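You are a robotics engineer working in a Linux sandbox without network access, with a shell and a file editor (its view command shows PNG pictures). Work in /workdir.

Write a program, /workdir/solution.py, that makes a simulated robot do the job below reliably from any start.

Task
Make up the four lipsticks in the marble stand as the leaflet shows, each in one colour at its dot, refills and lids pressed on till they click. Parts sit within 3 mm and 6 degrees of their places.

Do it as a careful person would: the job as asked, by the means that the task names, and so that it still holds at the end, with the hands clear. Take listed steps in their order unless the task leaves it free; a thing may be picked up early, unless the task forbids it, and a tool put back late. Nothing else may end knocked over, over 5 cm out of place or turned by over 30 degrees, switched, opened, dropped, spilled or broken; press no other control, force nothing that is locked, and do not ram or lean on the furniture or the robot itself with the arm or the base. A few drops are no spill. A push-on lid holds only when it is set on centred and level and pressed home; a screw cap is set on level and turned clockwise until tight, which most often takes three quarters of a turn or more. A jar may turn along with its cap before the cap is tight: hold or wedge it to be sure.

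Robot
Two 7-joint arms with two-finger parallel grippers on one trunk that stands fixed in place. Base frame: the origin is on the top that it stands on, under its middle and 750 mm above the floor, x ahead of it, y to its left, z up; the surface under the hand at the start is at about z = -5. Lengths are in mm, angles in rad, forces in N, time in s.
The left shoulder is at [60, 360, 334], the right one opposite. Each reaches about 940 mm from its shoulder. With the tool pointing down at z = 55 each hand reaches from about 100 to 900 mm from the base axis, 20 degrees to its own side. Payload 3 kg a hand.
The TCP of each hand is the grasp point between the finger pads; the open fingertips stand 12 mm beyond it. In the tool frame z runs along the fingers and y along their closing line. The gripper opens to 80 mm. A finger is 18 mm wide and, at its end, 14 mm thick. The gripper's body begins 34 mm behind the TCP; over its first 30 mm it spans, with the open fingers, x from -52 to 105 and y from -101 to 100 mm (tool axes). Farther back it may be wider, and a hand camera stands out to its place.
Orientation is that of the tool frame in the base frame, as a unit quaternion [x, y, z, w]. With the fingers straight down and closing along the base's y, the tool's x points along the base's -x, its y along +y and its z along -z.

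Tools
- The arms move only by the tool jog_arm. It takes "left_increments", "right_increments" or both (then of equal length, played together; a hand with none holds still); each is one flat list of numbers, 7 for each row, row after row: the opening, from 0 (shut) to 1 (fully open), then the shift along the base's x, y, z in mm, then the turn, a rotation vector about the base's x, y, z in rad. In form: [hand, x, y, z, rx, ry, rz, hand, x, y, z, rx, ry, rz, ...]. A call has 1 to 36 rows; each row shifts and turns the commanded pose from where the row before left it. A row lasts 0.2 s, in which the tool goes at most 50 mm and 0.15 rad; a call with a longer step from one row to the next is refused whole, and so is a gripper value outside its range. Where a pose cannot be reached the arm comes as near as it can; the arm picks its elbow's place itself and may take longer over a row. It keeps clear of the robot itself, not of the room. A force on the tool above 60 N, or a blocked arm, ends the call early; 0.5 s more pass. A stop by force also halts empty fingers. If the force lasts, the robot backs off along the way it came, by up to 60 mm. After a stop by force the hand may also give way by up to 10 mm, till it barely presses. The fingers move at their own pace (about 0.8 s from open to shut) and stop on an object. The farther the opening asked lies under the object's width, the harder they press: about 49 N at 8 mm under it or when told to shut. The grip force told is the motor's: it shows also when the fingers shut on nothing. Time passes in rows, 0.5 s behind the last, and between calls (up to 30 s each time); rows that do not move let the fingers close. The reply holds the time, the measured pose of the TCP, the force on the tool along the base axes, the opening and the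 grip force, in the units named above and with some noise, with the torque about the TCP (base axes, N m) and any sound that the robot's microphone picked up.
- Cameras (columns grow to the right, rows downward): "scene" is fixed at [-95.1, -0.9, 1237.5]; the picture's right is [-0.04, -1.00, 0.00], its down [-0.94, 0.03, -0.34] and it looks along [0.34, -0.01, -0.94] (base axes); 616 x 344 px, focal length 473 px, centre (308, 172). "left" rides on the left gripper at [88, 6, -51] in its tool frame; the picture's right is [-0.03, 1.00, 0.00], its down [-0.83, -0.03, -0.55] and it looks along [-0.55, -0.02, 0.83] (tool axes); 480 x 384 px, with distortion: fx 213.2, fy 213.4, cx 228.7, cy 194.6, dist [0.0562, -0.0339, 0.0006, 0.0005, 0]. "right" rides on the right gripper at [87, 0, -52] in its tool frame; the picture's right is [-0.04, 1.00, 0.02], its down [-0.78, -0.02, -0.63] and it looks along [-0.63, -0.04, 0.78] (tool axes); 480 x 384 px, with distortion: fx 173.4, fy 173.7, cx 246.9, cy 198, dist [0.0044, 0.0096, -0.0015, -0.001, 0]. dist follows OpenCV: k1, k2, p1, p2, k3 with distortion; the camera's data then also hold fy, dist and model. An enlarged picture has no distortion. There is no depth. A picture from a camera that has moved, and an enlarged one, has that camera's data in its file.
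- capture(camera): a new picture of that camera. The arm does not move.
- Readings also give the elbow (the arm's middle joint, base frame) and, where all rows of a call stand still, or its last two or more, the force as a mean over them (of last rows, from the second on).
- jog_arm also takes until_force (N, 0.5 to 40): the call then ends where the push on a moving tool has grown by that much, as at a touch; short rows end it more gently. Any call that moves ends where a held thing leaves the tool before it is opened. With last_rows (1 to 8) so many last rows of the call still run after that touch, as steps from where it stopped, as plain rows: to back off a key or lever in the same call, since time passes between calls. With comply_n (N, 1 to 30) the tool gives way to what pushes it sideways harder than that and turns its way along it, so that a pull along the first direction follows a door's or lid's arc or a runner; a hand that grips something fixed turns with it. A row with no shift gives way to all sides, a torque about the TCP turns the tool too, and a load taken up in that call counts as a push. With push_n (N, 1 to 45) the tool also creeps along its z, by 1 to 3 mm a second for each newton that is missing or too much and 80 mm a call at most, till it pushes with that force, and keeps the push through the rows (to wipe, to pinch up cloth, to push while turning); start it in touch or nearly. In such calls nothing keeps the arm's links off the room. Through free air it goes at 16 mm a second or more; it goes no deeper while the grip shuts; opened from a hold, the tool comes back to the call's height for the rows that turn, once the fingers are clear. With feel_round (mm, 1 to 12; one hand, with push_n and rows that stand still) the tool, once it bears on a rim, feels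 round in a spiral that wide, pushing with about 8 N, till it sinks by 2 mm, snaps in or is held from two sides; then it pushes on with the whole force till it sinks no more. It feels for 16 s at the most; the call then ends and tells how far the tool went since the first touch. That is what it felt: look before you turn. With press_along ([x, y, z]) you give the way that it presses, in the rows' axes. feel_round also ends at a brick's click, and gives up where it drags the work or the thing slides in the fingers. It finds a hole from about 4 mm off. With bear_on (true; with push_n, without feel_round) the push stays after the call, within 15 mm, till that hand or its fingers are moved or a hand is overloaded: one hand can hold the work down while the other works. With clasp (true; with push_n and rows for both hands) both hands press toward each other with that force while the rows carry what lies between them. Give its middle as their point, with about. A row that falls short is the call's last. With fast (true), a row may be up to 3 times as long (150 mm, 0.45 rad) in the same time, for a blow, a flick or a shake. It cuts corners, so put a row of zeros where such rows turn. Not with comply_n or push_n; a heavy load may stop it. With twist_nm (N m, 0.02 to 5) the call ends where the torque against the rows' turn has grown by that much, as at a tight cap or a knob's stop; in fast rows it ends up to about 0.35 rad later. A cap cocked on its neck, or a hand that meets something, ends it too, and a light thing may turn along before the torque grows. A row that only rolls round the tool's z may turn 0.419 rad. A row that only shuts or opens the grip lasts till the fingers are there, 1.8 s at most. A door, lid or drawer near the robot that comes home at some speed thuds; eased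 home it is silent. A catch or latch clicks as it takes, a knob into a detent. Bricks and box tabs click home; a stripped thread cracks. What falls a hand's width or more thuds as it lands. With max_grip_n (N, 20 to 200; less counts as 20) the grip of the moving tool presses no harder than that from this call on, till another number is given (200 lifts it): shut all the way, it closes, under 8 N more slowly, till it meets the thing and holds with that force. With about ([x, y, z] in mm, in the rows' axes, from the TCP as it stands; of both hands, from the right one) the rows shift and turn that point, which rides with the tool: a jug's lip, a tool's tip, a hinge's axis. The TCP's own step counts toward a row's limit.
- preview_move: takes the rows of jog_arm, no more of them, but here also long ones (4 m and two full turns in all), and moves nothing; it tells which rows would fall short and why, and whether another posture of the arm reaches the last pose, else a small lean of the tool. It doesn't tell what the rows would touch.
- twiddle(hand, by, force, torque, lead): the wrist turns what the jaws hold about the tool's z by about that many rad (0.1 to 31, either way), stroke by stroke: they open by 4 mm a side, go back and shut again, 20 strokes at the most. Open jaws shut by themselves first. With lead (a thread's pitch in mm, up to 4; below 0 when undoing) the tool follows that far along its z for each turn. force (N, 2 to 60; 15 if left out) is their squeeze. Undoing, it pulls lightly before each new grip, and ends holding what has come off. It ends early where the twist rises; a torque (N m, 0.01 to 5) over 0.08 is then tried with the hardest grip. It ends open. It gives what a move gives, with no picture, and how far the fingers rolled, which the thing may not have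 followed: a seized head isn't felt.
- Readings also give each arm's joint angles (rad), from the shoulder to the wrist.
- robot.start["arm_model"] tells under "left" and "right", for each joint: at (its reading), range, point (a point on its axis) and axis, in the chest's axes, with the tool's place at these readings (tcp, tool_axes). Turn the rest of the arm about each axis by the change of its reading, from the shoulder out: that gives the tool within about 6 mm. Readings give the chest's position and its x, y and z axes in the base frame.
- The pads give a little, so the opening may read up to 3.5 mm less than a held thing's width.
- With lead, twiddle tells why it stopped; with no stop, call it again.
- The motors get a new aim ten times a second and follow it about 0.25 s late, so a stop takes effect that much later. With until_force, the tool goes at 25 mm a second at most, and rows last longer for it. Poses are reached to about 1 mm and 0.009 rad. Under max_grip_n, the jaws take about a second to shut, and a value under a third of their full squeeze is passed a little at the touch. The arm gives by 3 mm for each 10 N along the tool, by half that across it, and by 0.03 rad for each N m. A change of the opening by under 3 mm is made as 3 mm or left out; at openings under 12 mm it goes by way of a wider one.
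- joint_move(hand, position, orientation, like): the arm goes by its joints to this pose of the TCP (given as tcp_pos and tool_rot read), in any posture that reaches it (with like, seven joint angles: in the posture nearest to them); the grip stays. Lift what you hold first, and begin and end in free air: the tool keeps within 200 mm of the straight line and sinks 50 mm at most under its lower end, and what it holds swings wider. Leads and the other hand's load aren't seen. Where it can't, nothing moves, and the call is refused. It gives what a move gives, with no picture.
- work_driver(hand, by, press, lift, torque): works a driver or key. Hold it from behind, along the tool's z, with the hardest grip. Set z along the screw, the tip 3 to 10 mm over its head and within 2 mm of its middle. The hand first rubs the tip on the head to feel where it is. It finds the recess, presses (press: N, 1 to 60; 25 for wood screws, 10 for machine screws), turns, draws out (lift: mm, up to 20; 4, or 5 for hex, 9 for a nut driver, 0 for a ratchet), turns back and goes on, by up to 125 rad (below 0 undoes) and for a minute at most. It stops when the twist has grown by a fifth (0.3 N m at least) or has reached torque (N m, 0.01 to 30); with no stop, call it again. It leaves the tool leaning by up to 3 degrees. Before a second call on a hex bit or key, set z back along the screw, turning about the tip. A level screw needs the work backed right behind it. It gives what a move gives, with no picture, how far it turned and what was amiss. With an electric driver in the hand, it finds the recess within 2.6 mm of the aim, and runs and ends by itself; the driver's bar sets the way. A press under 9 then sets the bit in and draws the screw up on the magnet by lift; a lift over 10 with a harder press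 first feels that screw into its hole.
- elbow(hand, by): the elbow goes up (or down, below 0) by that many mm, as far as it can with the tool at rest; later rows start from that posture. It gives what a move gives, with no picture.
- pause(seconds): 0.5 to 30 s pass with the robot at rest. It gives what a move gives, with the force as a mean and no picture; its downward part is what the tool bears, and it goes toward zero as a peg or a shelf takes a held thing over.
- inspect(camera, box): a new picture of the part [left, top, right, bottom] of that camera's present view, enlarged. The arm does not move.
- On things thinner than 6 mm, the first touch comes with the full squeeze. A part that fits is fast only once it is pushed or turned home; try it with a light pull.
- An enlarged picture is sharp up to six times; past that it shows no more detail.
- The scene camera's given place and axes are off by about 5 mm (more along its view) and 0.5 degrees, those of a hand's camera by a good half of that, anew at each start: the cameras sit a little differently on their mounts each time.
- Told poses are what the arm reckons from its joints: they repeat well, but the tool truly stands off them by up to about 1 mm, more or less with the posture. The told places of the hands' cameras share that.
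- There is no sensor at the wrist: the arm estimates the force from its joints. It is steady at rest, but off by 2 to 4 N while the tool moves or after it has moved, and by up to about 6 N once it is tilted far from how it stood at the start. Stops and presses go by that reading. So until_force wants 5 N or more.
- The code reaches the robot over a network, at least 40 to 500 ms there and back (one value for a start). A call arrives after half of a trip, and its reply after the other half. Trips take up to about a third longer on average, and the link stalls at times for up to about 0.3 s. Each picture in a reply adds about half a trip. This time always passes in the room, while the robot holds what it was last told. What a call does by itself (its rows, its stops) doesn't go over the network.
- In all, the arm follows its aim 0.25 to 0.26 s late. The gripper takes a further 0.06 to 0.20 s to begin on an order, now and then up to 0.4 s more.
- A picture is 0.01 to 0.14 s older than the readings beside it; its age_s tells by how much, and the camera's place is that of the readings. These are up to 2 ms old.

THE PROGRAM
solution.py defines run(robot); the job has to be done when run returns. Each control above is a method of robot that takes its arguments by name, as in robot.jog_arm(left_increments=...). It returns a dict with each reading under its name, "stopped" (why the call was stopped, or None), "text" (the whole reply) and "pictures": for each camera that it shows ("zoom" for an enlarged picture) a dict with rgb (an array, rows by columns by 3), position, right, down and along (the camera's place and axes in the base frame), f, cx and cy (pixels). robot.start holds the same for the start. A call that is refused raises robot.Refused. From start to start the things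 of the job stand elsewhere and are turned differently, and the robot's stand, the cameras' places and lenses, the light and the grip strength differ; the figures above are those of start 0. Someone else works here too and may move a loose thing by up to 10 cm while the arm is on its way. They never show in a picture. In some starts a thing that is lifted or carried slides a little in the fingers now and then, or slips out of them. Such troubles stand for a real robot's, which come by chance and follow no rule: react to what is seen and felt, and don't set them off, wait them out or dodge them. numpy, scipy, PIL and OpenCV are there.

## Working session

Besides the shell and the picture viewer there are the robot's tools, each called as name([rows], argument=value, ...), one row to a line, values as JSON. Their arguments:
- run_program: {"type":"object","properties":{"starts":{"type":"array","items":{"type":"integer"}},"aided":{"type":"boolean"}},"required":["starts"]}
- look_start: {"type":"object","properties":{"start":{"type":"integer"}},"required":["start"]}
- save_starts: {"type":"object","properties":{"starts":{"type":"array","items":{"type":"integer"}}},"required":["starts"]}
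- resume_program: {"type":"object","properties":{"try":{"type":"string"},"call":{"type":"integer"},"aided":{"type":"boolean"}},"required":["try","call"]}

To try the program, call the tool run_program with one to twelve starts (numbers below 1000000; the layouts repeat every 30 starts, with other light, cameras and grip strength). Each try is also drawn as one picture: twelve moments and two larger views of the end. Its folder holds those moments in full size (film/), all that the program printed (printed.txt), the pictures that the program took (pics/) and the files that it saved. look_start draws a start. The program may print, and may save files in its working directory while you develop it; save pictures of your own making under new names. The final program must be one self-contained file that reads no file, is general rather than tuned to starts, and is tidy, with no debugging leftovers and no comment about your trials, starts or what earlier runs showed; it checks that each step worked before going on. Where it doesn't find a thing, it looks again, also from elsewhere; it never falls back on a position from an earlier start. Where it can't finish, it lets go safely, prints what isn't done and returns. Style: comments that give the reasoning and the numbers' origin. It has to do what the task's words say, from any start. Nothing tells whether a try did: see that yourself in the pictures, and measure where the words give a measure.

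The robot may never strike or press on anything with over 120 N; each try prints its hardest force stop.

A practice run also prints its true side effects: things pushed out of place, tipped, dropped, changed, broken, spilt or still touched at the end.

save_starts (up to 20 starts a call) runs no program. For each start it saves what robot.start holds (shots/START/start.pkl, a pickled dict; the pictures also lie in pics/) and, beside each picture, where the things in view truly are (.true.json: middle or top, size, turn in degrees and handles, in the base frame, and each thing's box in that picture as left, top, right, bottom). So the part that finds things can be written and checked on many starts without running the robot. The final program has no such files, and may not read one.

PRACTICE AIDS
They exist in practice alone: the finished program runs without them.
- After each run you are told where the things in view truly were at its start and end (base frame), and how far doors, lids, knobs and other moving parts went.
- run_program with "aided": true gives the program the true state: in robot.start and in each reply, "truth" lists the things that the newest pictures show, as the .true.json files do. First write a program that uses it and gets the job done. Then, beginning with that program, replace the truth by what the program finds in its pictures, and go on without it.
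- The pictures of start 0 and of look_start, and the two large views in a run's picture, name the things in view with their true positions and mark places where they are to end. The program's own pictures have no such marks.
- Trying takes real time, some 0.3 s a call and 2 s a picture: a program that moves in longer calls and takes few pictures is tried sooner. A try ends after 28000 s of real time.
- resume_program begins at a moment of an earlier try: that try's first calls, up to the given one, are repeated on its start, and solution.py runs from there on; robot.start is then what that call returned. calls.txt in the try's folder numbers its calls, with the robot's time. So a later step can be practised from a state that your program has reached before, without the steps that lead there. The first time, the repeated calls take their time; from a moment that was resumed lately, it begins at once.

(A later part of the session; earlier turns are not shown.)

```bash
cd /workdir/dev/src; cat 00_head.py 10_geometry.py 20_kinematics.py 30_robot.py
```

```text
"""Make up four lipsticks in the marble stand."""

import collections
import dataclasses
import functools
import itertools

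import cv2
import numpy as np
from scipy import ndimage
from scipy.optimize import least_squares
from scipy.spatial.transform import Rotation

# ---------------------------------------------------------------- geometry

UP = np.array([0.0, 0.0, 1.0])
HANDS = ("left", "right")


def unit(v):
    v = np.asarray(v, float)
    return v / np.maximum(np.linalg.norm(v, axis=-1, keepdims=True), 1e-9)


def dot(a, b):
    return np.sum(a * b, axis=-1)


def turn(vector):
    """Rotation matrix of a rotation vector."""
    return Rotation.from_rotvec(vector).as_matrix()


def turn_between(start, end):
    """Rotation vector, in base axes, that takes one orientation to another."""
    return Rotation.from_matrix(end @ start.T).as_rotvec()


def swing(a, b):
    """The smallest rotation that takes direction a to direction b."""
    return turn(unit(np.cross(a, b)) * angle_between(a, b))


def angle_between(a, b):
    return float(np.arctan2(np.linalg.norm(np.cross(a, b)), a @ b))


def heading(angle):
    return np.array([np.cos(angle), np.sin(angle), 0.0])


def frame(z, x):
    """Orientation with its z along z and its x as near to x as can be."""
    z = unit(z)
    y = unit(np.cross(z, x))
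    return np.column_stack([np.cross(y, z), y, z])


def frame_about(z):
    """Any orientation with its z along z."""
    return frame(z, np.eye(3)[np.argmin(np.abs(z))])


def ball(middle, radius):
    return middle + radius * unit([way for way in itertools.product((-1, 0, 1), repeat=3) if any(way)])


def ramp(value, zero, one):
    return np.clip((value - zero) / (one - zero), 0, 1)


class Pose:
    """A place p and an orientation R (its columns are the frame's axes)."""

    def __init__(self, p, R):
        self.p, self.R = np.array(p, float), np.array(R, float)

    def __matmul__(self, inner):
        return Pose(self.p + self.R @ inner.p, self.R @ inner.R)

    def inverse(self):
        return Pose(-self.R.T @ self.p, self.R.T)

    def world(self, points):
        return np.asarray(points, float) @ self.R.T + self.p

    def local(self, points):
        return (np.asarray(points, float) - self.p) @ self.R

    def shifted(self, by):
        return Pose(self.p + by, self.R)

    def near(self, other, mm, rad):
        return np.linalg.norm(self.p - other.p) < mm and np.linalg.norm(turn_between(self.R, other.R)) < rad


class Box:
    def __init__(self, pose, half):
        self.pose, self.half = pose, np.array(half, float)

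    @classmethod
    def between(cls, low, high):
        low, high = np.array(low, float), np.array(high, float)
        return cls(Pose((low + high) / 2, np.eye(3)), np.abs(high - low) / 2)

    def carried(self, pose):
        return Box(pose @ self.pose, self.half)

    def distance(self, points):
        """Signed distance: below zero inside."""
        x, y, z = np.moveaxis(np.abs(self.pose.local(points)) - self.half, -1, 0)
        outside = np.sqrt(np.maximum(x, 0) ** 2 + np.maximum(y, 0) ** 2 + np.maximum(z, 0) ** 2)
        return outside + np.minimum(np.maximum(np.maximum(x, y), z), 0)

    def edges(self, step=1e6):
        """Points along the edges; with no step, the corners."""
        lines = [np.linspace(-h, h, int(np.ceil(2 * h / step)) + 1) for h in self.half]
        grid = np.stack(np.meshgrid(*lines), axis=-1).reshape(-1, 3)
        return self.pose.world(grid[np.isclose(np.abs(grid), self.half).sum(axis=1) >= 2])

    def hides(self, eye, points, grow=0.0):
        """Which of the points have this box between themselves and the eye."""
        start = self.pose.local(eye)
        way = self.pose.local(points) - start
        way = np.where(np.abs(way) < 1e-9, 1e-9, way)
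        a, b = (-self.half - grow - start) / way, (self.half + grow - start) / way
        enter, leave = np.minimum(a, b).max(axis=-1), np.maximum(a, b).min(axis=-1)
        return (enter < leave) & (enter < 1) & (leave > 0)


# -------------------------------------------------------------- kinematics

# Link lengths, as the joint points of robot.start["arm_model"] give them.
UPPER_ARM, FOREARM, ELBOW_OFFSET, WRIST_OFFSET, TOOL_LENGTH = 316.0, 384.0, 82.5, 88.0, 207.0

# Balls that cover the links, as they look in the pictures: (link, place on it, radius).
BALLS = [("post", (0, 0, -305), 92), ("post", (0, 0, -225), 80), ("post", (0, 0, -140), 68),
         ("post", (0, -65, 0), 70), ("post", (0, 65, 0), 70), ("upper", (0, 0, 115), 68),
         ("upper", (0, 0, 220), 65), ("fore", (0, -50, 0), 65), ("fore", (0, 50, 0), 65),
         ("fore", (-82, 0, 95), 65), ("wrist", (0, 10, -195), 62), ("wrist", (0, 65, -95), 50),
         ("wrist", (0, 70, 0), 62), ("wrist", (0, 0, 0), 58), ("tool", (0, 0, -30), 54), ("tool", (0, 0, 50), 52)]
BALL_RADII = np.array([radius for _, _, radius in BALLS], float)


class Kinematics:
    """One arm's joints. The left arm is the right one mirrored in y."""

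    def __init__(self, start, hand):
        model = start["arm_model"][hand]
        self.mirror = np.array([1.0, -1.0 if hand == "left" else 1.0, 1.0])
        self.shoulder = np.array(start["chest position"]) + model["point"][0]
        self.low, self.high = np.array(model["range"]).T

    def margin(self, joints):
        """How far the nearest joint is from its stop."""
        return np.minimum(joints - self.low, self.high - joints).min(axis=-1)

    def forward(self, joints):
        """For rows of joint angles: the TCP, the tool's axes and the middles of the links' balls."""
        joints = np.atleast_2d(joints)
        turns = [turn(np.outer(joints[:, k], [0.0, 1.0, 0.0] if k % 2 else UP)) for k in range(7)]
        post, _, upper, fore, _, wrist, tool = itertools.accumulate(turns, np.matmul)
        elbow = upper @ [ELBOW_OFFSET, 0, UPPER_ARM]
        carpus = elbow + fore @ [-ELBOW_OFFSET, 0, FOREARM]
        flange = carpus + wrist @ [-WRIST_OFFSET, 0, 0]
        links = {"post": (0, post), "upper": (0, upper), "fore": (elbow, fore),
                 "wrist": (carpus, fore @ turns[4]), "tool": (flange, tool)}
        balls = np.stack([links[link][0] + links[link][1] @ place for link, place, _ in BALLS], axis=1)
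        return (self.shoulder + (flange + tool[..., 2] * TOOL_LENGTH) * self.mirror,
                tool * np.outer(self.mirror, self.mirror), self.shoulder + balls * self.mirror)

    def postures(self, pose, margin=0.04):
        """All postures that reach a pose, in closed form for a sweep of the last joint."""
        x, y, z = (pose.R * np.outer(self.mirror, self.mirror)).T
        j7, bend, side = (g.ravel() for g in np.meshgrid(
            np.arange(self.low[6], self.high[6], 0.04), [1.0, -1.0], [1.0, -1.0]))
        outward = np.outer(np.sin(j7), y) - np.outer(np.cos(j7), x)
        axis6 = np.outer(np.sin(j7), x) + np.outer(np.cos(j7), y)
        wrist = (pose.p - self.shoulder) * self.mirror - TOOL_LENGTH * z - WRIST_OFFSET * outward
        span, way = np.linalg.norm(wrist, axis=1), unit(wrist)
        a, b = np.hypot(UPPER_ARM, ELBOW_OFFSET), np.hypot(FOREARM, ELBOW_OFFSET)
        kink_a, kink_b = np.arctan(ELBOW_OFFSET / UPPER_ARM), np.arctan(ELBOW_OFFSET / FOREARM)
        with np.errstate(invalid="ignore", divide="ignore"):   # out of reach gives NaN
            j4 = np.pi + kink_a + kink_b - np.arccos((a * a + b * b - span ** 2) / (2 * a * b))
            off_line = np.arccos((b * b + span ** 2 - a * a) / (2 * b * span)) + kink_b
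            along, across = dot(way, outward), way @ z
            slope = np.arctan2(across, along) + bend * np.arccos(np.cos(off_line) / np.hypot(along, across))
            axis5 = np.cos(slope)[:, None] * outward + np.outer(np.sin(slope), z)
            axis4 = unit(np.cross(way, axis5))
            axis3 = np.cos(j4)[:, None] * axis5 - np.sin(j4)[:, None] * np.cross(axis4, axis5)
            j1 = np.arctan2(side * axis3[:, 1], side * axis3[:, 0])
            j2 = side * np.arccos(np.clip(axis3[:, 2], -1, 1))
            axis2 = np.column_stack([-np.sin(j1), np.cos(j1), 0 * j1])
            j3 = np.arctan2(dot(np.cross(axis2, axis4), axis3), dot(axis2, axis4))
            j5 = np.arctan2(dot(np.cross(axis4, axis6), axis5), dot(axis4, axis6))
            j6 = (np.pi - slope) % (2 * np.pi) - np.pi / 2
            joints = np.column_stack([j1, j2, j3, j4, j5, j6, j7])
            return joints[self.margin(joints) > margin]

    def strain(self, joints):
        """A cost for postures: joints near their stops, and an elbow swung out sideways."""
        room = np.minimum(joints - self.low, self.high - joints)
        # The arm is straight, and cannot follow a line, well before joint 4 meets its stop.
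        room[:, 3] = np.minimum(room[:, 3], joints[:, 3] - 0.55)
        sideways = np.sin(joints[:, 1]) * np.sin(joints[:, 2])
        return (np.sum(np.maximum(1 - room / 0.45, 0) ** 2, axis=1) * 3 + 2.5 * sideways ** 2
                + 0.12 * joints[:, 2] ** 2 + 0.04 * joints[:, 4] ** 2)


# ---------------------------------------------------------- arms and cameras

FULL_OPENING = 80.0
FINGERTIP = 12.0    # the fingertips stand this far beyond the TCP
PAD_HALF = 9.0      # half a finger's width
THINNEST = 7.0      # a refill's stem is 12 mm or more, and the pads give by up to 3.5
TOUCH = 7.0         # N; the force reading drifts by up to 4 N in a move


class Setback(Exception):
    """A step did not work; the job looks again and goes on from what it sees."""


class Lost(Setback):
    """The room is not as it was thought to be, so all of it has to be looked at again."""


class Blocked(Setback):
    """No grip on a part has room."""


class Picture:
    """An undistorted picture and the pose of its camera."""

    def __init__(self, rgb, f, centre, pose, tool=None, blinds=()):
        self.rgb, self.f, self.centre = rgb, f, np.array(centre, float)
        self.pose, self.tool = pose, tool
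        self.blinds = list(blinds)   # boxes of the camera's own gripper
        self.size = np.array(rgb.shape[1::-1])
        self.level = np.percentile(rgb[::8, ::8].max(axis=-1), 65)   # about the table's brightness

    def project(self, points):
        local = self.pose.local(points)
        return self.centre + self.f * local[..., :2] / np.maximum(local[..., 2:], 1.0)

    def edge(self, points, tangents):
        """Pixels and normals of edge points; the normals point out of an anticlockwise outline."""
        pixels = self.project(points)
        return pixels, unit(self.project(points + 0.01 * tangents) - pixels)[:, ::-1] * [-1, 1]

    def rays(self, pixels):
        flat = (np.asarray(pixels, float) - self.centre) / self.f
        return unit(flat @ self.pose.R[:, :2].T + self.pose.R[:, 2])

    def on_level(self, pixels, z):
        rays = self.rays(pixels)
        return self.pose.p + rays * (z - self.pose.p[2]) / np.minimum(rays[..., 2:], -0.02)

    def pixel_size(self, point):
        """Millimetres per pixel at a point."""
        return max(self.pose.local(point)[2], 1.0) / self.f

    def shows(self, points, border=2):
        pixels = self.project(points)
        seen = np.all((pixels > border) & (pixels < self.size - 1 - border), axis=-1)
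        for box in self.blinds:
            seen &= ~box.hides(self.pose.p, points, 0.5)
        return seen

    def sample(self, pixels):
        """Colours at a grid of pixel places."""
        return cv2.remap(self.rgb, np.float32(pixels), None, cv2.INTER_LINEAR,
                         borderMode=cv2.BORDER_REPLICATE)


class Camera:
    """Takes enlarged pictures, and corrects their told poses by what was measured."""

    def __init__(self, link, name, arm=None):
        self.link, self.name, self.arm = link, name, arm
        self.lens = link.call("capture", camera=name)["pictures"][name]
        self.size = np.array(self.lens["rgb"].shape[1::-1], float)
        self.correction = Pose(np.zeros(3), np.eye(3))
        self.gain = np.ones(3, np.float32)
        self.mounts = []
        self.note_mount(self.lens)

    @staticmethod
    def told(data):
        axes = np.column_stack([data["right"], data["down"], data["along"]])
        return Pose(data["position"], Rotation.from_matrix(axes).as_matrix())

    def note_mount(self, data):
        """The tool's turn is told to 3 digits only, so the mount is a mean over the first pictures."""
        if len(self.mounts) < 9:
            self.mounts.append(self.arm.pose.inverse() @ self.told(data) if self.arm else self.told(data))
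            self.mount = Pose(np.mean([m.p for m in self.mounts], axis=0),
                              Rotation.from_matrix([m.R for m in self.mounts]).mean().as_matrix())

    @property
    def pose(self):
        return (self.arm.pose @ self.mount if self.arm else self.mount) @ self.correction

    def pixels(self, points):
        """Where points lie in the plain view; good enough to aim an enlargement."""
        local = self.pose.local(points)
        return [self.lens["cx"], self.lens["cy"]] + self.lens["f"] * local[..., :2] / np.maximum(local[..., 2:], 1.0)

    def take(self, middle=None, zoom=1.0):
        half = self.size / 2 / np.clip(zoom, 1.0, 6.0)
        middle = half if middle is None else np.clip(middle, half, self.size - half)
        box = [int(round(v)) for v in (*(middle - half), *(middle + half))]
        data = self.link.call("inspect", camera=self.name, box=box)["pictures"]["zoom"]
        self.note_mount(data)
        tool = self.told(data) @ self.mount.inverse() if self.arm else None
        blinds = [b.carried(tool) for b in self.arm.blinds()] if self.arm else []
        # cx and cy count from the picture's corner, array indices from the first pixel's middle.
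        return Picture(np.float32(data["rgb"]) * self.gain, data["f"], (data["cx"] - 0.5, data["cy"] - 0.5),
                       self.told(data) @ self.correction, tool, blinds)

    def look_at(self, *groups):
        """The closest picture that holds all these groups of points."""
        pixels = np.clip(self.pixels(np.vstack(groups)), 0, self.size)
        low, high = pixels.min(axis=0), pixels.max(axis=0)
        return self.take((low + high) / 2, np.min(self.size / (high - low + 1)))

    def tiles(self, places, detail):
        """Overlapping pictures of the places, at about detail mm a pixel."""
        zoom = np.clip(np.linalg.norm(places.mean(axis=0) - self.pose.p) / self.lens["f"] / detail, 1, 6)
        pixels, span = self.pixels(places), self.size / zoom
        low, high = np.clip([pixels.min(axis=0), pixels.max(axis=0)], 0, self.size)
        counts = np.maximum(np.ceil((high - low - span) / (0.94 * span)), 0).astype(int) + 1
        middles = itertools.product(*map(np.linspace, low + span / 2, high - span / 2, counts))
        return [self.take(middle, zoom) for middle in middles if (np.abs(pixels - middle) < span / 2).all(axis=1).any()]

    def balance(self, pictures, places, tint=(1.0, 1.0, 1.0)):
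        """Take the colour cast out of these and all later pictures, by places of a known tint."""
        seen = np.vstack([picture.sample(picture.project(places[None]))[0][picture.shows(places)] for picture in pictures])
        if len(seen):
            cast = (np.median(seen, axis=0) + 1) / tint
            self.gain *= cast.mean() / cast
            for picture in pictures:
                picture.rgb *= cast.mean() / cast


class Link:
    """Calls the robot, and keeps its newest readings and the sounds it heard."""

    def __init__(self, robot):
        self.robot, self.readings, self.sounds = robot, dict(robot.start), []

    def call(self, control, **arguments):
        try:
            reply = getattr(self.robot, control)(**arguments)
        except self.robot.Refused as refusal:
            raise Setback(f"{control} was refused: {refusal}") from None
        self.readings.update(reply)
        self.sounds += [line for line in reply["text"].splitlines() if line.startswith("heard")]
        return reply


def finger_boxes(opening):
    """Each finger: its 18 x 14 mm end, and the two steps in which it thickens toward the body."""
    steps = ((PAD_HALF, 0, 14, -6, FINGERTIP), (9.5, 5, 19, -16, -6), (10.5, 8, 27, -34, -16))
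    return [Box.between((-x, side * (opening / 2 + inner), back), (x, side * (opening / 2 + outer), front))
            for side in (-1, 1) for x, inner, outer, back, front in steps]


def as_load(part, tool):
    """A part in the tool's frame after the pads have centred it and, unless it is far askew, swung it into line."""
    load = part.at(tool.inverse() @ part.pose)
    if abs(load.axis[1]) > 0.15:
        return load.at(load.pose.shifted(-load.middle * [0, 1, 0]))
    return load.at(Pose(load.pose.p * [1, 0, 1], frame_about(load.axis * [1, 0, 1])))


class Arm:
    def __init__(self, link, hand):
        self.link, self.hand = link, hand
        self.kinematics = Kinematics(link.readings, hand)
        self.asked_opening = min(self.opening, FULL_OPENING)
        self.camera = Camera(link, hand, self)
        lens = self.camera.mount
        # The body is slim at its front and widens toward the wrist. Its told span in x comes from a
        # small block on one side and, on the other, the camera: a cube behind its lens, on a stalk.
        self.body = [Box.between((-22, -102, -70), (22, 102, -34)),
                     Box.between((-45, -102, -145), (34, 102, -70)),
                     Box.between((-52, -16, -82), (-30, 16, -45)),
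                     Box(lens.shifted(-18 * lens.R[:, 2]), (20, 19, 19)),
                     Box.between((34, lens.p[1] - 9, -108), (85, lens.p[1] + 9, -68))]
        self.body_points = np.vstack([box.edges(12) for box in self.body])
        self.load = None       # the held part, in the tool's frame
        self.aim = self.pose   # the commanded pose, from which rows count

    def reading(self, name):
        return np.array(self.link.readings[f"{self.hand}_{name}"], float)

    @property
    def pose(self):
        return Pose(self.reading("tcp_pos"), Rotation.from_quat(self.reading("tool_rot")).as_matrix())

    @property
    def joints(self):
        return self.reading("joint angles")

    @property
    def opening(self):
        return float(self.reading("opening"))

    @property
    def force(self):
        return self.reading("force")

    @property
    def held(self):
        """The held part where it is in the room."""
        return self.load.at(self.pose @ self.load.pose)

    def blinds(self):
        return finger_boxes(self.opening) + self.body[:1]

    def jog(self, shift, spin, rows, rest=0, **options):
        """Equal rows, then some at rest. True if the call was stopped early."""
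        grip = self.asked_opening / FULL_OPENING
        numbers = [grip, *(shift / max(rows, 1)), *(spin / max(rows, 1))] * rows + [grip, 0, 0, 0, 0, 0, 0] * rest
        reply = self.link.call("jog_arm", **{f"{self.hand}_increments": [float(n) for n in numbers]}, **options)
        # After a touch, the commanded pose lies as far along the rows as the tool got.
        done = (self.pose.p - self.aim.p) @ shift / max(shift @ shift, 1) if reply["stopped"] else 1
        self.aim = Pose(self.aim.p + done * shift, turn(np.clip(done, 0, 1) * spin) @ self.aim.R)
        if "now the measured" in reply["text"]:
            self.aim = self.pose
        return bool(reply["stopped"])

    def line(self, goal, step=20.0, **options):
        """Straight to a pose, step mm a row. True if something stopped it."""
        shift, spin = goal.p - self.aim.p, turn_between(self.aim.R, goal.R)
        rows = max(np.linalg.norm(shift) / step, np.linalg.norm(spin) / 0.1, 1)
        stopped = self.jog(shift, spin, min(int(np.ceil(rows)), 33), **options)
        if not self.pose.near(self.aim, 4, 0.05):   # so that the next move makes up for it
            self.aim = self.pose
        return stopped

    def feel_to(self, goal, step):
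        """Slowly toward a pose until something is touched; how many mm were left."""
        way = unit(goal.p - self.pose.p)
        self.line(goal, step, until_force=TOUCH)
        return (goal.p - self.pose.p) @ way

    def feel_for_hole(self):
        """What is held stands on a rim: let it circle under a light push until it sinks in."""
        if not self.jog(np.zeros(3), np.zeros(3), 0, rest=5, push_n=12, feel_round=4, press_along=[0, 0, -1]):
            self.aim = self.pose.shifted(-2.4 * UP)   # it still pushes with 8 N, and the arm gives 3 mm for 10

    def set_opening(self, opening, squeeze=200):
        self.asked_opening = float(np.clip(opening, 0, FULL_OPENING))
        self.jog(np.zeros(3), np.zeros(3), 0, rest=2, max_grip_n=squeeze)

    def let_go(self, opening):
        opening = min(opening, FULL_OPENING)
        for _ in range(3):   # the fingers can be late in starting
            if abs(self.opening - opening) > 2 or abs(self.asked_opening - opening) > 2:
                self.set_opening(opening)
        self.load = None

    def close_on(self, part, span, squeeze=200):
        """Shut the fingers; if they meet something no wider than the span, the part is the load."""
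        for _ in range(3):
            before = self.opening
            self.set_opening(0, squeeze)
            if before - self.opening < 0.5:
                break
        if THINNEST < self.opening < span + 2:
            self.load = as_load(part, self.pose)

    def take_posture(self, joints):
        """By the joints; where that is refused, along the same way in short straight moves."""
        places, axes, _ = self.kinematics.forward(np.linspace(self.joints, joints, 4)[1:])
        try:
            stopped = self.link.call("joint_move", hand=self.hand, position=places[-1].tolist(), like=joints.tolist(),
                                     orientation=Rotation.from_matrix(axes[-1]).as_quat().tolist())["stopped"]
            self.aim = self.pose if stopped else Pose(places[-1], axes[-1])
        except Setback:
            stopped = any(self.line(Pose(*pose), 30.0) for pose in zip(places, axes))
        self.check_hold()
        if stopped or not self.pose.near(Pose(places[-1], axes[-1]), 10, 0.1):
            raise Setback(f"the {self.hand} arm was held up on its way")

    def check_hold(self):
        if self.load and self.opening < THINNEST:
            part = self.load
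            self.let_go(FULL_OPENING / 2)
            raise Setback(f"the {part} has slipped out of the {self.hand} hand")
```

```bash
cd /workdir/dev/src; cat 40_things.py 50_fitting.py
```

```text
# ------------------------------------------------------------------- things

COLOURS = ("red", "orange", "pink", "purple")
GOLD, BLACK, PLAIN, TINT = 4, 5, 6, 7   # looks; 0 to 3 are the colours, TINT is a part's own
KINDS = ("case", "refill", "lid")       # in the leaflet's order

# The set's proportions, in mm for a hole pitch of 50; its true scale is measured.
# A part is a stack of cones from its foot up: (z, radius, z, radius, look).
SECTIONS = {
    "case": [(0, 11.45, 31.5, 11.45, TINT), (31.5, 11.5, 36, 11.5, GOLD)],
    "refill": [(0, 5.8, 0.8, 6.55, BLACK), (0.8, 6.55, 16, 6.55, BLACK), (16, 8.8, 38.1, 8.8, GOLD),
               (38.1, 8.8, 39, 8.0, GOLD), (39, 6.25, 46, 6.25, TINT), (46, 6.25, 53, 4.9, TINT),
               (53, 4.9, 57, 1.9, TINT)],
    "lid": [(0, 11.45, 0.4, 11.45, TINT), (0.4, 11.5, 3.5, 11.5, GOLD), (3.5, 11.45, 46.3, 11.45, TINT),
            (46.3, 11.45, 48, 9.8, TINT)],
}
BORES = {"case": (36, 7.0), "lid": (0, 9.3)}            # height and radius of the mouth
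SEATS = {"case": -15.5, "refill": 4.5, "lid": 20.5}     # a seated part's foot over the stand's top
ROUND = np.array([heading(a) for a in np.linspace(0, 2 * np.pi, 36, endpoint=False)])


class Part:
    """A case, refill or lid. Its frame is at its foot, with z toward its top."""

    def __init__(self, kind, colour, pose, scale):
        self.kind, self.colour, self.pose, self.scale = kind, colour, pose, scale
        self.sections = np.array(SECTIONS[kind])[:, :4] * scale
        self.length, self.radius = self.sections[-1, 2], self.sections[:, 1].max()

    def __str__(self):
        return f"{COLOURS[self.colour]} {self.kind}"

    def at(self, pose):
        return Part(self.kind, self.colour, pose, self.scale)

    @property
    def key(self):
        return self.kind, self.colour

    @property
    def axis(self):
        return self.pose.R[:, 2]

    @property
    def middle(self):
        return self.pose.p + self.axis * self.length / 2

    def radius_at(self, z):
        return np.interp(z, self.sections[:, ::2].ravel(), self.sections[:, 1::2].ravel())

    def distance(self, points):
        x, y, z = np.moveaxis(self.pose.local(points)[..., None], -2, 0)
        low, r_low, high, r_high = self.sections.T
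        out, beyond = np.hypot(x, y) - np.maximum(r_low, r_high), np.maximum(low - z, z - high)
        return np.where((out > 0) | (beyond > 0), np.hypot(np.maximum(out, 0), np.maximum(beyond, 0)), out).min(axis=-1)

    def surface(self):
        rings = [z * UP + self.radius_at(z) * ROUND[::4] for z in np.linspace(0, self.length, 7)]
        return self.pose.world(np.vstack(rings))

    def hides(self, eye, points, grow=0.0):
        """Which of the points have this part between themselves and the eye."""
        way, far = unit(points - eye), np.linalg.norm(points - eye, axis=-1)
        steps = (way @ (self.middle - eye))[:, None] + np.linspace(-0.5, 0.5, 15) * self.length
        probes = eye + way[:, None] * np.minimum(steps, far[:, None] - 2 - 2 * grow)[..., None]
        return self.distance(probes).min(axis=1) < grow

    def paint(self, picture, corner, shape, sunk=0.0):
        """The looks that the part gives to a window of a picture; -1 beside it. A hole hides sunk mm."""
        canvas = np.full(shape, -1, np.int8)
        eye = self.pose.local(picture.pose.p)[2]

        def fill(rings, look):
            points = np.vstack([max(z, sunk) * UP + radius * ROUND for z, radius in rings])
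            sixteenths = np.int32(np.round(16 * (picture.project(self.pose.world(points)) - corner)))
            cv2.fillConvexPoly(canvas, cv2.convexHull(sixteenths), look, shift=4)

        for k in np.argsort(-np.maximum(self.sections[:, 0] - eye, eye - self.sections[:, 2])):
            fill(self.sections[k].reshape(2, 2), SECTIONS[self.kind][k][4])
        if self.kind in BORES:
            z, radius = np.array(BORES[self.kind]) * self.scale
            if (eye > z) == (z > 0):
                fill([(z, radius)], PLAIN)
        return canvas

    def outline(self, picture):
        """Edge points in the part's frame, their normals in the picture, and the looks behind and ahead."""
        eye = self.pose.local(picture.pose.p)
        rings = np.unique(self.sections.reshape(-1, 2), axis=0)
        points = [z * UP + radius * ROUND for z, radius in rings]
        tangents = [np.cross(UP, ROUND)] * len(rings)
        for (low, r_low, high, r_high), side in itertools.product(self.sections, (-1, 1)):
            slope = (r_high - r_low) / (high - low)
            grazing = (r_low + slope * (eye[2] - low)) / max(np.hypot(*eye[:2]), 1e-6)
            if abs(grazing) < 1:
                out = heading(np.arctan2(eye[1], eye[0]) + side * np.arccos(grazing))
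                along = np.arange(1.0, high - low - 0.5, 1.2)[:, None]
                points.append(low * UP + r_low * out + along * (UP + slope * out))
                tangents.append(0 * along + UP + slope * out)
        points = np.vstack(points)
        pixels, normals = picture.edge(self.pose.world(points), np.vstack(tangents) @ self.pose.R.T)
        canvas = self.paint(picture, (0, 0), picture.rgb.shape[:2])
        looks = [canvas[tuple(np.clip(np.round(pixels + step * normals), 0, picture.size - 1).astype(int).T[::-1])]
                 for step in (-1.8, 1.8)]
        looks = np.column_stack(looks)
        looks[(looks == PLAIN).any(axis=1)] = PLAIN   # the chamfered mouth has no clear edge
        return points, normals, np.where(looks < 0, PLAIN, np.where(looks == TINT, self.colour, looks))


class Stand:
    """The marble stand. Its frame is in the middle of its top, x along the holes, y toward them."""

    SIZE = np.array([220.0, 64.0, 24.0])
    HOLES = np.array([[x, 8.5, 0.0] for x in (-75.0, -25.0, 25.0, 75.0)])
    DOTS = HOLES - [0.0, 27.0, 0.0]
    RING_RADIUS, DOT_RADIUS = 14.5, 6.5

    def __init__(self, pose, scale, colours):
        self.pose, self.scale, self.colours = pose, scale, list(colours)
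        self.middle = pose.p
        self.box = Box(pose.shifted(-UP * self.SIZE[2] * scale / 2), self.SIZE * scale / 2)

    def at(self, pose):
        return Stand(pose, self.scale, self.colours)

    def seat(self, kind, colour):
        """That part as it sits when it is home."""
        foot = (self.HOLES[self.colours.index(colour)] + SEATS[kind] * UP) * self.scale
        return Part(kind, colour, Pose(self.pose.world(foot), self.pose.R), self.scale)

    def outline(self, picture):
        circles = ([(hole, self.RING_RADIUS, GOLD) for hole in self.HOLES]
                   + [(spot, self.DOT_RADIUS, colour) for spot, colour in zip(self.DOTS, self.colours)])
        points = np.vstack([centre + radius * ROUND for centre, radius, _ in circles]) * self.scale
        tangents = np.tile(np.cross(UP, ROUND), (len(circles), 1)) @ self.pose.R.T
        looks = np.repeat([(look, PLAIN) for _, _, look in circles], len(ROUND), axis=0)
        return points, picture.edge(self.pose.world(points), tangents)[1], looks


class Rack:
    """The dark refill rack. Its frame is in its middle, x along it."""

    SIZE = np.array([199.0, 39.0, 19.5])
    FLOORS = np.array([[x, 0.0, -3.8] for x in (-75.0, -25.0, 25.0, 75.0)])

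    def __init__(self, pose, scale):
        self.pose, self.scale, self.middle = pose, scale, pose.p
        self.box = Box(pose, self.SIZE * scale / 2)

    def at(self, pose):
        return Rack(pose, self.scale)

    def outline(self, picture):
        corners = np.array(list(itertools.product((-1, 1), repeat=3))) * self.box.half
        hull = corners[cv2.convexHull(np.float32(picture.project(self.pose.world(corners))),
                                      clockwise=True, returnPoints=False).ravel()]
        sides = [np.linspace(a, b, int(np.linalg.norm(b - a) / 3))[1:-1] for a, b in zip(hull, np.roll(hull, -1, axis=0))]
        points, tangents = np.vstack(sides), np.vstack([np.gradient(side, axis=0) for side in sides])
        normals = picture.edge(self.pose.world(points), tangents @ self.pose.R.T)[1]
        return points, normals, np.tile([BLACK, PLAIN], (len(points), 1))


class Leaflet:
    """The leaflet's board. Its frame is in the middle of its lower edge, x to the right, y away from the robot."""

    LEAN, ASPECT = np.radians(30), 0.73

    def __init__(self, pose, width):
        self.pose, self.width, self.middle = pose, width, pose.p
        face = pose @ Pose(np.zeros(3), turn([-self.LEAN, 0, 0]))
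        self.box = Box.between((-width / 2, 0, 0), (width / 2, 14, self.ASPECT * width)).carried(face)

    def at(self, pose):
        return Leaflet(pose, self.width)

    def outline(self, picture):
        """The lower edge, white over its own shadow."""
        points = np.outer(np.arange(20 - self.width / 2, self.width / 2 - 20, 2), [1, 0, 0])
        normals = picture.edge(self.pose.world(points), -self.pose.R[:, 0])[1]
        return points, normals, np.tile([BLACK, PLAIN], (len(points), 1))


class Room:
    """What is known of the table and the things on it."""

    def __init__(self):
        self.table = -5.0      # as the task tells it, until it is measured
        self.stand = self.rack = self.leaflet = None
        self.loose = {}        # by (kind, colour)
        self.seated = set()    # of (kind, colour)

    def tabletop(self):
        """The table is 1200 mm wide, and the leaflet stands at the middle of its far side."""
        return Box.between((-590, -720, -30), (590, 170, 0)).carried(self.leaflet.pose)

    def wall(self):
        """A wall runs along the table's right edge, a little beyond it."""
        return Box.between((635, -1500, -100), (900, 1000, 2000)).carried(self.leaflet.pose)

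    def seated_parts(self):
        return [self.stand.seat(*key) for key in sorted(self.seated)]

    def parts(self, but=()):
        """Loose and seated parts, but for those with the given keys."""
        return [part for part in [*self.loose.values(), *self.seated_parts()] if part.key not in but]

    def blocks(self):
        return [thing.box for thing in (self.stand, self.rack, self.leaflet) if thing]


# ---------------------------------------------------- fitting things to edges


def likeness(rgb, level, palest=0.14):
    """How much each pixel is like each look (last axis), from 0 to 1. level is the table's brightness."""
    hsv = cv2.cvtColor(np.float32(rgb).reshape(-1, 1, 3), cv2.COLOR_RGB2HSV).reshape(rgb.shape)
    hue, saturation, value = (hsv[..., 0] - 180) % 360 + 180, hsv[..., 1], hsv[..., 2]
    coloured = ramp(saturation, palest, 0.32) * ramp(saturation * value, 7, 20)
    # Balanced on the marble, the hues run purple 265, pink 328, red 353, orange 380 and
    # gold 402. Pink is paler than red and gold paler than orange, so those borders slant.
    borders = [245, 295, 352 - 16 * saturation, 368, 380 + 14 * saturation, 432]
    past = [ramp(hue - border, -3, 3) for border in borders]
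    purple, pink, red, orange, gold = (coloured * (a - b) for a, b in zip(past, past[1:]))
    black = ramp(value / level, 0.62, 0.3) * (1 - coloured)
    return np.stack([red, orange, pink, purple, gold, black, 0 * black], axis=-1)


class Edges:
    """Where a picture shows a thing's edges, searched up to reach mm from where they are expected."""

    def __init__(self, picture, thing, reach, screens=()):
        points, normals, looks = thing.outline(picture)
        places = thing.pose.world(points)
        keep = (looks[:, 0] != looks[:, 1]) & picture.shows(places, 4)
        for screen in screens:
            keep &= ~screen.hides(picture.pose.p, places, 1.0)
        self.picture, self.points, self.normals = picture, points[keep], normals[keep]
        self.mm = picture.pixel_size(thing.middle)
        self.pixels, self.weights = picture.project(places[keep]), np.zeros(keep.sum())
        if keep.any():
            self.search(looks[keep], reach / self.mm)

    def search(self, looks, reach):
        step = max(1.0, reach / 14)
        offsets = np.arange(-int(reach / step) - 6, int(reach / step) + 7) * step
        lines = self.pixels[:, None] + offsets[:, None] * self.normals[:, None]
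        beside = self.normals[:, None, ::-1] * [-1, 1]
        rgb = np.mean([self.picture.sample(lines + k * beside) for k in (-1.2, 0, 1.2)], axis=0)
        like = likeness(rgb, self.picture.level, palest=0.03)
        # Black has to stand out against shadows too, so here it counts by the ratio of brightness.
        like[..., BLACK] = -np.log(rgb.max(axis=-1) + 8)
        rows = np.arange(len(lines))
        change = ndimage.gaussian_filter1d(like[rows, :, looks[:, 1]] - like[rows, :, looks[:, 0]], 1.6, order=1) * 5
        best = 4 + np.argmax((np.minimum(change, 1.2) * (1 - 0.4 * np.abs(offsets) / offsets[-1]))[:, 4:-4], axis=1)
        # The looks tell which edge it is; the steepest change of colour next to it tells where exactly.
        steep = np.linalg.norm(ndimage.gaussian_filter1d(rgb, 0.8, axis=1, order=1), axis=-1)
        peak = best - 2 + np.argmax(steep[rows[:, None], best[:, None] + np.arange(-2, 3)], axis=1)
        before, at, after = (steep[rows, peak + k] for k in (-1, 0, 1))
        fraction = np.clip((after - before) / np.maximum(2 * (2 * at - before - after), 1e-6), -0.5, 0.5)
        self.pixels = self.pixels + (offsets[peak] + fraction * step)[:, None] * self.normals
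        self.weights = ramp(change[rows, best], 0.15, 0.5)

    def misses(self, pose):
        """How far, in mm, the edges of the thing at that pose lie from those found."""
        return dot(self.picture.project(pose.world(self.points)) - self.pixels, self.normals) * self.mm

    def support(self, pose):
        """The share of the expected edges that are there."""
        hits = (np.abs(self.misses(pose)) < max(0.6, self.mm)) & (self.weights > 0.3)
        return hits.sum() / max(len(hits), 30)


def fit(thing, picture, slack, reach=4.0, screens=(), axes=np.eye(3)):
    """Move a thing onto its edges. Returns it and the share of its edges that were found.

    slack tells how far it may be off along (mm) and about (rad) the given axes; 0 holds it.
    """
    def moved(x):
        spin = turn(axes @ (x[3:] * slack[3:]))
        place = thing.middle + spin @ (thing.pose.p - thing.middle) + axes @ (x[:3] * slack[:3])
        return Pose(place, spin @ thing.pose.R)

    x = np.zeros(6)
    for narrowed in (reach, reach * 0.6, reach * 0.3, 1.0, 0.8):
        edges = Edges(picture, thing.at(moved(x)), max(narrowed, 0.8), screens)
        for tolerance in np.geomspace(narrowed, max(narrowed / 5, edges.mm / 2), 5):
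            misses = edges.misses(moved(x))
            slopes = np.column_stack([edges.misses(moved(x + 0.01 * d)) - misses for d in np.eye(6)]) / 0.01
            # Neighbouring edge points share their errors, so each counts as good to 1 mm only.
            trust = edges.weights / (1 + (misses / tolerance) ** 2) ** 2
            x -= np.linalg.solve(slopes.T * trust @ slopes + np.eye(6), slopes.T @ (trust * misses) + x)
    return thing.at(moved(x)), edges.support(moved(x))


def calibrate(views, stand, top):
    """Corrections for the hand cameras, the stand at its true scale, and the worst miss in mm.

    views holds (hand, picture, the stand as fitted in it), taken with the hands at several
    heights and turns; top is the height of the stand's top, as touched.
    """
    def unpack(x):
        corrections = {hand: Pose(v[:3], turn(v[3:])) for hand, v in zip(HANDS, x[4:].reshape(2, 6))}
        pose = Pose([*(stand.pose.p[:2] + x[:2]), top], turn(UP * x[2]) @ stand.pose.R)
        return corrections, Stand(pose, stand.scale + x[3], stand.colours)

    def misses(x):
        corrections, true = unpack(x)
        # A hand camera is told to about 3 mm and 0.3 degrees, and the arm is true to about 0.5 mm.
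        rows = [(x[4:].reshape(4, 3) / [[3.0], [0.005], [3.0], [0.005]]).ravel()]
        for hand, picture, seen in views:
            holes = Stand.HOLES[picture.shows(seen.pose.world(Stand.HOLES * seen.scale), 40)]
            before_lens = picture.pose.local(seen.pose.world(holes * seen.scale)) * true.scale / seen.scale
            places = (picture.pose @ corrections[hand]).world(before_lens)
            rows.append((places - true.pose.world(holes * true.scale)).ravel() / 0.5)
        return np.concatenate(rows)

    result = least_squares(misses, np.zeros(16), loss="soft_l1", f_scale=2.0, x_scale="jac")
    return *unpack(result.x), 0.5 * np.abs(result.fun[12:]).max(initial=0)


def scene_correction(told, seen, stand):
    """The correction of the scene camera's pose that puts the stand it saw where the stand is."""
    marks = np.vstack([Stand.HOLES, Stand.DOTS])
    rays = unit(told.local(seen.pose.world(marks * seen.scale)))

    def misses(x):
        before_lens = (told @ Pose(x[:3], turn(x[3:]))).local(stand.pose.world(marks * stand.scale))
        # It is told to about 5 mm, more along its view, and 0.5 degrees.
        return np.concatenate([np.cross(before_lens, rays).ravel() / 0.3, x / [5, 5, 10, 0.009, 0.009, 0.009]])

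    x = least_squares(misses, np.zeros(6), x_scale="jac").x
    return Pose(x[:3], turn(x[3:]))
```

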